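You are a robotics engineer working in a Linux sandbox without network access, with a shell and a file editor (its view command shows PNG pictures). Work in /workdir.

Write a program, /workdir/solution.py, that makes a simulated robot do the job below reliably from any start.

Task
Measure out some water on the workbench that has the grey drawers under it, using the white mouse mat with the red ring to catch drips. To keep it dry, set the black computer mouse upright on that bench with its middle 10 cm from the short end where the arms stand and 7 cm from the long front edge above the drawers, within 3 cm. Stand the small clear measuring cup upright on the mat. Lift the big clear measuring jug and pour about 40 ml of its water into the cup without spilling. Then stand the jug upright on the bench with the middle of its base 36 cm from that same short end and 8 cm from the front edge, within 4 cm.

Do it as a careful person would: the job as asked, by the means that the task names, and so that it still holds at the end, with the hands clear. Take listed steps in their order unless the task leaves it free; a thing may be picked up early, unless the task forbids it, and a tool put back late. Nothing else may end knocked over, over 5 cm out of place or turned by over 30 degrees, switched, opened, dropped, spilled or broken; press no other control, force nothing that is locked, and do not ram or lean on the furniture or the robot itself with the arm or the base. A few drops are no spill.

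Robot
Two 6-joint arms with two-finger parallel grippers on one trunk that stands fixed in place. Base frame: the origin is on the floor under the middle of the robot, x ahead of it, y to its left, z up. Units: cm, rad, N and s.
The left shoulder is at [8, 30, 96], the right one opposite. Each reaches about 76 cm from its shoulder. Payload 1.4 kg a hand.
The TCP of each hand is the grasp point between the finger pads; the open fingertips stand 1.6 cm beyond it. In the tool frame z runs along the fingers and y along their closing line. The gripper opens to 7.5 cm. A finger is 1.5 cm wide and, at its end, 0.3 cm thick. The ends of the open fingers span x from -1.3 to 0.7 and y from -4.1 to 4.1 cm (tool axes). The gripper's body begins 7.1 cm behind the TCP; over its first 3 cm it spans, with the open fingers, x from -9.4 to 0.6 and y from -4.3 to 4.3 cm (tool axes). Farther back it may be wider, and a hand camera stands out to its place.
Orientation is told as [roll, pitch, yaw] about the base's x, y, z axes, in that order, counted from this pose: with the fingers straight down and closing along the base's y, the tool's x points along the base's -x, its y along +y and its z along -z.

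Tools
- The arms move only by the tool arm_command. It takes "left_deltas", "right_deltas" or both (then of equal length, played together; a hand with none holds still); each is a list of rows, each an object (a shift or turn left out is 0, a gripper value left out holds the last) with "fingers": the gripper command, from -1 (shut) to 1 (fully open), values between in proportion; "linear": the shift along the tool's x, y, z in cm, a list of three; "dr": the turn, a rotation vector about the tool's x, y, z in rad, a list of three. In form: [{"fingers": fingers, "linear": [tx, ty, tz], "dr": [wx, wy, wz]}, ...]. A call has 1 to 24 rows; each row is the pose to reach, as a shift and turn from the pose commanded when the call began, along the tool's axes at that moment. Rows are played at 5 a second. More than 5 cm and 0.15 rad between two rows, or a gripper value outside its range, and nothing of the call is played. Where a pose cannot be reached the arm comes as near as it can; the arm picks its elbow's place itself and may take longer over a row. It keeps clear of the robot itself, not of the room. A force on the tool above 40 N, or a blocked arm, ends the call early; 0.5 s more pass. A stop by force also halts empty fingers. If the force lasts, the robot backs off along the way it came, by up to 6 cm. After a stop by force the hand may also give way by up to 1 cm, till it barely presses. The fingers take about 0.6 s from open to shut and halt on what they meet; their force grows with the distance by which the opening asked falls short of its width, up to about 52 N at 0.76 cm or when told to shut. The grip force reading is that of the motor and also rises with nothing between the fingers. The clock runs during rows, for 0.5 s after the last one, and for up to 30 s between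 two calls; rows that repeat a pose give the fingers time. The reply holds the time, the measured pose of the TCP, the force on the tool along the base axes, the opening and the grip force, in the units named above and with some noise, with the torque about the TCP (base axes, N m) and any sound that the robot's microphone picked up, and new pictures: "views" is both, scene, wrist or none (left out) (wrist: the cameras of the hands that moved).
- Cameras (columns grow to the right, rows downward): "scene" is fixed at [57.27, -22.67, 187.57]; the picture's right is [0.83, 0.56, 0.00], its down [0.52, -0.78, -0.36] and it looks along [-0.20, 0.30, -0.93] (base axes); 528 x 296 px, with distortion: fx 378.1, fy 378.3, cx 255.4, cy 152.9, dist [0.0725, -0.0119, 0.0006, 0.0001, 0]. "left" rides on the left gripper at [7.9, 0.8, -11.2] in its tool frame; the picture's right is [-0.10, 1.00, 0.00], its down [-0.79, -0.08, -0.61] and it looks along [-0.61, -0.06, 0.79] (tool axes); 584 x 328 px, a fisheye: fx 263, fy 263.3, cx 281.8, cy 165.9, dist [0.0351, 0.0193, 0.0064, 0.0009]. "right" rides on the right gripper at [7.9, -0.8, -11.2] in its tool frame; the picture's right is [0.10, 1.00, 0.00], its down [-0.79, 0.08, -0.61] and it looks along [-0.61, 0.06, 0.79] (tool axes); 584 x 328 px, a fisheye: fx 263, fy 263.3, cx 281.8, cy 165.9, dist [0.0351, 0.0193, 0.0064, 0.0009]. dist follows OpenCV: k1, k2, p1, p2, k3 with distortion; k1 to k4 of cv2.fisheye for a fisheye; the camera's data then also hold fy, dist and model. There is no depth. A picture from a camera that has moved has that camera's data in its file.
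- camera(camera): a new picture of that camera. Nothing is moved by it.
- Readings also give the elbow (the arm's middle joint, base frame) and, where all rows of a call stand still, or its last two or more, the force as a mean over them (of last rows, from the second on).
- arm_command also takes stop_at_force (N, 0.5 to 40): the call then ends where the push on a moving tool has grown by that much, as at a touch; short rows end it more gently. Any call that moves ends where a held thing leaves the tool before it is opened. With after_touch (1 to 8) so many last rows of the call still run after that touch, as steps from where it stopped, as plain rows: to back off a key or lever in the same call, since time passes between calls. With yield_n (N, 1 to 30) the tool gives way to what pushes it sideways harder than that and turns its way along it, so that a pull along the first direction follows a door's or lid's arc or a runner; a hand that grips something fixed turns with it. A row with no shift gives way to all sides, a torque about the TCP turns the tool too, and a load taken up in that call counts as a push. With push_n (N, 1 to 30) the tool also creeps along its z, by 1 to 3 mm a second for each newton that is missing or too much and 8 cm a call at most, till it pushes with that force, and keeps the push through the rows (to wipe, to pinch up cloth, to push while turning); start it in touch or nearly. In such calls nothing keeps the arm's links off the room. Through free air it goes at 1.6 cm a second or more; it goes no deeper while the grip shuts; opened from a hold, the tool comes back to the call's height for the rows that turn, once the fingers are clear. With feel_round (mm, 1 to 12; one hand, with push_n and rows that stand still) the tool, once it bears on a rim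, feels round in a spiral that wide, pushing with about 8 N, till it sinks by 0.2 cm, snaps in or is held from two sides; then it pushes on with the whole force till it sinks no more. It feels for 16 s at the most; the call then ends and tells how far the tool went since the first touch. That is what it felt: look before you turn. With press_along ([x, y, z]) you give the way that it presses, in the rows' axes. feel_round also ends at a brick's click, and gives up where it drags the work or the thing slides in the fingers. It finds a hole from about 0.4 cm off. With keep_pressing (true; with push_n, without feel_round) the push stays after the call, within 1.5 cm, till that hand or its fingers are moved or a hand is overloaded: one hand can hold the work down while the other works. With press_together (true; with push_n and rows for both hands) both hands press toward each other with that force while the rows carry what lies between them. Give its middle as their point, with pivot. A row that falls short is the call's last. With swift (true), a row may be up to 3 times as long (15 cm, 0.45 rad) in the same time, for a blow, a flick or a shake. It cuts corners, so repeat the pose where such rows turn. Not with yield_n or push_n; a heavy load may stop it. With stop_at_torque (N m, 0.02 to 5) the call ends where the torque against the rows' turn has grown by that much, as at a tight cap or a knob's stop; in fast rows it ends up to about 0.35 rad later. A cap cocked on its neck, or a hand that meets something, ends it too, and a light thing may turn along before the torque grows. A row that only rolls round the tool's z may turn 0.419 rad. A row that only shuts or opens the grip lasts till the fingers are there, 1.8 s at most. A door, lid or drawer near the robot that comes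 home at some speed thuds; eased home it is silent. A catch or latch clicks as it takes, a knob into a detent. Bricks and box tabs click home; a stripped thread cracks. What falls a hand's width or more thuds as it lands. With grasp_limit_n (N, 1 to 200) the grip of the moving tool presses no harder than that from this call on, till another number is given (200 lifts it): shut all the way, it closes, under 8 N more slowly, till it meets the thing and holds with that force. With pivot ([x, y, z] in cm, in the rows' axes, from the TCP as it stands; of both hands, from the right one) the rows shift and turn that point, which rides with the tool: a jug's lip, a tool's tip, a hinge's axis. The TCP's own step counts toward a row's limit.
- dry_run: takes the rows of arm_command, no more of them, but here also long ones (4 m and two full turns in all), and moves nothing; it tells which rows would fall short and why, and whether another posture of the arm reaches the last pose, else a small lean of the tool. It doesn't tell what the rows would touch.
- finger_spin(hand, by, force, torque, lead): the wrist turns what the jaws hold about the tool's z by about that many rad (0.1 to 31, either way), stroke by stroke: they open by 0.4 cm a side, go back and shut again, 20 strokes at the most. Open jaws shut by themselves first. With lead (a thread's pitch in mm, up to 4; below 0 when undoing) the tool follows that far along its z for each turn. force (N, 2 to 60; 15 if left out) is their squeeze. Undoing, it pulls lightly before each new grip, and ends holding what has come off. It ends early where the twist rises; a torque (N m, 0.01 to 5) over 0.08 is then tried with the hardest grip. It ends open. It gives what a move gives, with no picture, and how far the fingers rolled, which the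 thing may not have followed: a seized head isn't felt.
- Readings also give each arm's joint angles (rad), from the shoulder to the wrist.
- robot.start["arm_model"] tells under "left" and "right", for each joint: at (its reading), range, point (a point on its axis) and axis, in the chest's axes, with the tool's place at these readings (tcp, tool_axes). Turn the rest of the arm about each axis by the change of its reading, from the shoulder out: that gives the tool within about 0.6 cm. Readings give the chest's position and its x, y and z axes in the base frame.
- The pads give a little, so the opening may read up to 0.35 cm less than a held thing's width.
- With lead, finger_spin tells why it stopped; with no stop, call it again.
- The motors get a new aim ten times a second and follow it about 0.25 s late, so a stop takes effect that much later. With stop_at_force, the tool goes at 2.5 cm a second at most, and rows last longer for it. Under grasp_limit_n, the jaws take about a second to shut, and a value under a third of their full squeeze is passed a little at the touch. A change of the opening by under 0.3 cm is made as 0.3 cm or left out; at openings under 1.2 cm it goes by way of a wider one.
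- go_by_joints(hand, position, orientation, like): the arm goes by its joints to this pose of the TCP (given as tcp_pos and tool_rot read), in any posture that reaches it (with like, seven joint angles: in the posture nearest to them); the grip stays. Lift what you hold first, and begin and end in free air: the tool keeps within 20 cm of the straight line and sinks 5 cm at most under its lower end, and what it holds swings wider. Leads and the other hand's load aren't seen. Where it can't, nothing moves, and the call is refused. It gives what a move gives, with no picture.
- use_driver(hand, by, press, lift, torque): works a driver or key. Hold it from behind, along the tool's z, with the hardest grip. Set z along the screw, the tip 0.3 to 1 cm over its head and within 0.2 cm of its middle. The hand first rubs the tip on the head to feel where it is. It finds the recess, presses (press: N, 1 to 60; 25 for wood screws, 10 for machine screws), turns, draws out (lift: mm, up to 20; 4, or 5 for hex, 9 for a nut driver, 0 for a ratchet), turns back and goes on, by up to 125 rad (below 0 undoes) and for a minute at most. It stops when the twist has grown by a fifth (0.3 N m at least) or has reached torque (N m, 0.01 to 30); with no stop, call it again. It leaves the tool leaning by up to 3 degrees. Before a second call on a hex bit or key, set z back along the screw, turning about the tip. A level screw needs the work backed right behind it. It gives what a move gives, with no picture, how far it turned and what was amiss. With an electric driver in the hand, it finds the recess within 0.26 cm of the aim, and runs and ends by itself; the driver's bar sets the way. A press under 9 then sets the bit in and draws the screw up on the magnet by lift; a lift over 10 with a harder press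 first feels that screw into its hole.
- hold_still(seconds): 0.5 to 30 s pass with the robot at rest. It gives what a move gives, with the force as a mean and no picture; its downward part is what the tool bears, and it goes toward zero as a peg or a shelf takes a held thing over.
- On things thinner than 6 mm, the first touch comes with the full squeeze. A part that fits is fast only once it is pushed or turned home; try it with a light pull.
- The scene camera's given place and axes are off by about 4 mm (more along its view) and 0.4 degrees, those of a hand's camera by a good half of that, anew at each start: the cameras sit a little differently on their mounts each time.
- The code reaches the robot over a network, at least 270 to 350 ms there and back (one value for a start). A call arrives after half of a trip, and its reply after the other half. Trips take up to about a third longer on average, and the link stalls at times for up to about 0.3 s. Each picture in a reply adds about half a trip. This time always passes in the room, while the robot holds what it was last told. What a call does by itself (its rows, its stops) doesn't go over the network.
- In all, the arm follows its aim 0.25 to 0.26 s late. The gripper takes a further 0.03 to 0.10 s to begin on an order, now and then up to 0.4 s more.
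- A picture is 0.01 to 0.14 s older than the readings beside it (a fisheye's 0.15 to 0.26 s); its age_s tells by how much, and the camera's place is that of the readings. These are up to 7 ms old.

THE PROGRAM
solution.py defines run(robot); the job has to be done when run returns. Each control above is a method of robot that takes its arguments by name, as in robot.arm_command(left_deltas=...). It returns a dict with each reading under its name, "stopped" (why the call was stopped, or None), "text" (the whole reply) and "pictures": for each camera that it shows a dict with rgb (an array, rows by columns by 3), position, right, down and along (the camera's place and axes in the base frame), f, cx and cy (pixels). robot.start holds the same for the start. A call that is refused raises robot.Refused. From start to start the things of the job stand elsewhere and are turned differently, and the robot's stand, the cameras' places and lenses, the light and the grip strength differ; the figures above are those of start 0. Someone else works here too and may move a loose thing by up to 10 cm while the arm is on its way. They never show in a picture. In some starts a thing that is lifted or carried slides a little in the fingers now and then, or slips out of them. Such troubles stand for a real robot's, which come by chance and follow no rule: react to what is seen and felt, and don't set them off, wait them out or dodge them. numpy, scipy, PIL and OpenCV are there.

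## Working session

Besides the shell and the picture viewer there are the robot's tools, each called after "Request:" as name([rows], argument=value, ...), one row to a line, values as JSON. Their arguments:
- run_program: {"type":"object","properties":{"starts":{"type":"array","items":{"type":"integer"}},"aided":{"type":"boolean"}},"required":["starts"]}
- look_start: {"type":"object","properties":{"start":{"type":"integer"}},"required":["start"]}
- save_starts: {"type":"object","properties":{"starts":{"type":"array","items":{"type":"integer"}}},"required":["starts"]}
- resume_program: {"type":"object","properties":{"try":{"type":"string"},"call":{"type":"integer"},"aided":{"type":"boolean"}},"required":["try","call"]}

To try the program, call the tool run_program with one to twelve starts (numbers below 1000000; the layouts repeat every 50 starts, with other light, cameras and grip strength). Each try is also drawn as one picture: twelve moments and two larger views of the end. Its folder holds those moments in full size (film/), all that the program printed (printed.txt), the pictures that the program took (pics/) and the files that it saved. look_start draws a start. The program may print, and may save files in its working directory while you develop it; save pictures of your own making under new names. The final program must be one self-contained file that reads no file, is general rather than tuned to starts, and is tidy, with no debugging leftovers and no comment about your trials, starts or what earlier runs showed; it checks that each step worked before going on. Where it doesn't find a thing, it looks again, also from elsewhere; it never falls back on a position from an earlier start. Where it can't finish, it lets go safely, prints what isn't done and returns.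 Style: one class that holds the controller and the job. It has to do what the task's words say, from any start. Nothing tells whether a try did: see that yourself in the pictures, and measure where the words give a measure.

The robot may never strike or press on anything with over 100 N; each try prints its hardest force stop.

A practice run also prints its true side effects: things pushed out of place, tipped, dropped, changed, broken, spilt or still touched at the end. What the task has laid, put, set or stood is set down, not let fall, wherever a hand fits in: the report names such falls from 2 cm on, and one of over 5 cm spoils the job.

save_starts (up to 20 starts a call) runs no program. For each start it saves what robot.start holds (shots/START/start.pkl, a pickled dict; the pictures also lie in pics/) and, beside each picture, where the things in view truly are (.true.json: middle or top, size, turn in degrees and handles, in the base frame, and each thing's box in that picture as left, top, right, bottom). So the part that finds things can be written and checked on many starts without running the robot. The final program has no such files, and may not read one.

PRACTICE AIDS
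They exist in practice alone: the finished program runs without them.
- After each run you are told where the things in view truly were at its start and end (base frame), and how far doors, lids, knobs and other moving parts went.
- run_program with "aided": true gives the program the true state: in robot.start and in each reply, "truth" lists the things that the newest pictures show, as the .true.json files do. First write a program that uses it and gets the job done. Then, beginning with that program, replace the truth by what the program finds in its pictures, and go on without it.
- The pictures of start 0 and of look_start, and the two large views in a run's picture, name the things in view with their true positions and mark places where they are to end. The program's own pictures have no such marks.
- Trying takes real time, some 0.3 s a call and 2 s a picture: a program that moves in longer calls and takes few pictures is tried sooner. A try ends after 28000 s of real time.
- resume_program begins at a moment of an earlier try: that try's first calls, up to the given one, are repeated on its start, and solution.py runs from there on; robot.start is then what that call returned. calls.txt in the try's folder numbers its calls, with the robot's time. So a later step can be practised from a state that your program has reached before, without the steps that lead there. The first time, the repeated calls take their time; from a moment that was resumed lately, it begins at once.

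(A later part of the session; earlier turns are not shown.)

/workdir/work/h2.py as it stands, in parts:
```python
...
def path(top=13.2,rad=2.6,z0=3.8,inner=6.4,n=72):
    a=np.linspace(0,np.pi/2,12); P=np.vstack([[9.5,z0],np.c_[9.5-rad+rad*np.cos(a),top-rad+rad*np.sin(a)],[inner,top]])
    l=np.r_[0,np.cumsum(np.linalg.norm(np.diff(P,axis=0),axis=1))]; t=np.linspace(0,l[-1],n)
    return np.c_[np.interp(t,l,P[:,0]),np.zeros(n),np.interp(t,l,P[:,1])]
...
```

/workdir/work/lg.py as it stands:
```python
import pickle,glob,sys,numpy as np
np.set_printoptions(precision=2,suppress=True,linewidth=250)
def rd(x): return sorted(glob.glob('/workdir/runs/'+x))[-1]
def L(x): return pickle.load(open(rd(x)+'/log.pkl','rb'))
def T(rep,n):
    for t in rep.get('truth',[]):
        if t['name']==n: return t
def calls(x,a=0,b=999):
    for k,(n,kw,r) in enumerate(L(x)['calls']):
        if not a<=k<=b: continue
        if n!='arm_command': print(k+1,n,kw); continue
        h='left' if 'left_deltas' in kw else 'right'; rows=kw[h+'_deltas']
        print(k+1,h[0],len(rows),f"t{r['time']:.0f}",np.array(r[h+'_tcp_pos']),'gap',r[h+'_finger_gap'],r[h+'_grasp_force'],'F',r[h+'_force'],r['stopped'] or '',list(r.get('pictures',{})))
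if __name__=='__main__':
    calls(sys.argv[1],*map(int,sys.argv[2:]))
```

View /workdir/work/a.png

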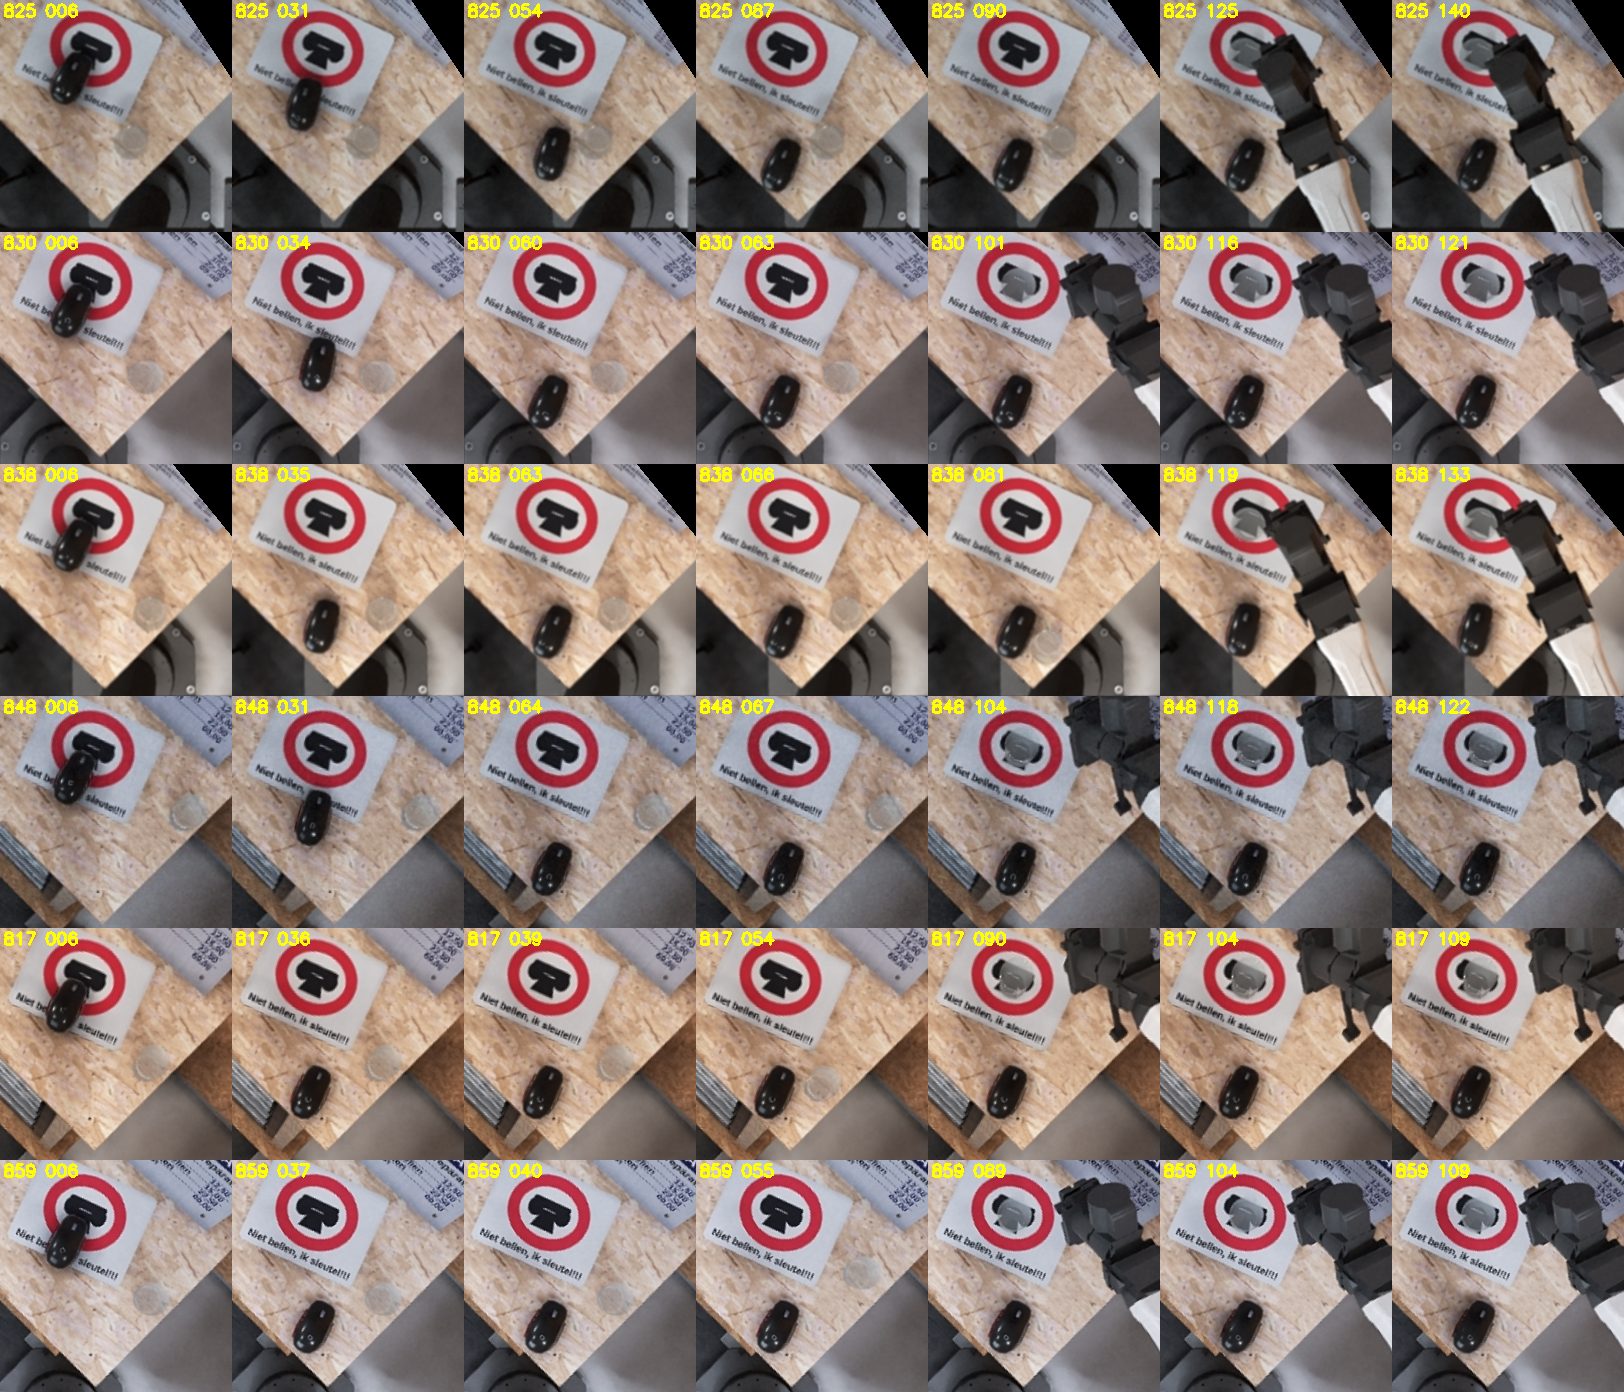

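```bash
cd /workdir/work; python - <<'E'
from lg import *; import os
ok=[];bad=[]
for d in sorted(glob.glob('/workdir/runs/0[23]*')):
    r=os.path.basename(d)
    if not os.path.exists(d+'/log.pkl') or r[:3]<'021' or r[:3] in('030','031','032','033','034'): continue
    G=L(r); N=G['notes']
    for i,n in enumerate(N):
        if n[1]=='taken' and N[i-1][1]=='mouse near':
            nxt=[m for m in N[i+1:] if m[1] in('trouble','mouse')][0]
            gaps=[G['calls'][k][2].get('left_finger_gap') for k in range(n[0]-1,min(n[0]+9,nxt[0]))]
            fs=[G['calls'][k][2].get('left_grasp_force') for k in range(n[0]-1,min(n[0]+9,nxt[0]))]
            lost=nxt[1]=='trouble'
            (bad if lost else ok).append(np.r_[n[2],n[3][2],np.hypot(*n[3][:2]),fs[0]])
            if lost: print(r,'h %.1f'%n[3][2],gaps[:7],[round(f) for f in fs[:4]])
print(len(ok),np.mean(ok,0),np.std(ok,0),len(bad),np.mean(bad,0),np.std(bad,0))
E
```

```text
022_start101 h 2.2 [5.48, 5.48, 5.48, 4.85] [16, 16, 17, 10]
029_start509 h 2.3 [5.52, 5.52, 5.52, 5.04] [16, 17, 16, 16]
029_start510 h 2.3 [5.6, 5.6, 5.04] [17, 17, 16]
029_start522 h 2.3 [5.59, 5.02] [17, 18]
029_start522 h 2.2 [5.59, 5.59, 5.59, 5.59, 5.59, 4.79] [20, 20, 19, 19]
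64 [ 5.49  2.31  0.19 17.09] [0.08 0.15 0.08 1.18] 5 [ 5.56  2.26  0.15 17.14] [0.05 0.06 0.08 1.48]
```

```bash
cd /workdir; cmp solution.py runs/039_start859/solution.py && echo "identical to the tested file"; grep -n -E "^(import|from|class) " solution.py; grep -n -i -E "open\(|pickle|truth|note\(|DEV|sys\.|workdir|sleep" solution.py; grep -n "print(" solution.py; grep -n "#" solution.py | cut -c1-140; python - <<'E'
import ast,re
s=open('solution.py').read(); t=ast.parse(s)
names=[n.name for n in ast.walk(t) if isinstance(n,ast.FunctionDef)]+[x.id for n in t.body if isinstance(n,ast.Assign) for y in n.targets for x in ast.walk(y) if isinstance(x,ast.Name)]+[a.asname or a.name for n in t.body if isinstance(n,(ast.Import,ast.ImportFrom)) for a in n.names]
print('unused:',[n for n in names if len(re.findall(r'\b'+n+r'\b',s))<2])
E
```

```text
identical to the tested file
9:from contextlib import suppress
10:from functools import partial
11:from types import SimpleNamespace
13:import cv2
14:import numpy as np
15:from scipy.ndimage import gaussian_filter1d, maximum_filter1d, uniform_filter1d
16:from scipy.optimize import least_squares
17:from scipy.spatial.transform import Rotation
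593:class Job:
1261:            print(f"Not done: {', '.join(name for name, _, _ in steps)} ({self.reason}).")
1263:            print(f"Done: about {self.poured:.0f} ml are in the cup.")
22:# The job. Goals are measured from the top's short end and front edge; the drawers stand a little proud of that edge.
28:# The things. Sections are (half length, half width, height); the jug's spout points along its x.
46:# The finger gaps at which each thing is held, and how far the jug is apt to shift and turn in the grip.
52:# The robot. An arm's errors are six joint offsets, the map's shift, and the shift and turn of its camera's mount.
63:# Colours as brightness and two hues, and the greys toward which a clear wall draws what lies behind it.
68:# ---- Geometry ----
121:# ---- Shapes and water ----
180:# ---- Cameras ----
306:# ---- Finding things ----
463:# ---- Watching the pour ----
541:# ---- Kinematics ----
607:    # ---- Arms ----
767:    # ---- The bench and the cameras ----
860:    # ---- The mouse and the cup ----
987:    # ---- The jug ----
1218:    # ---- The job ----
unused: ['__init__']
```

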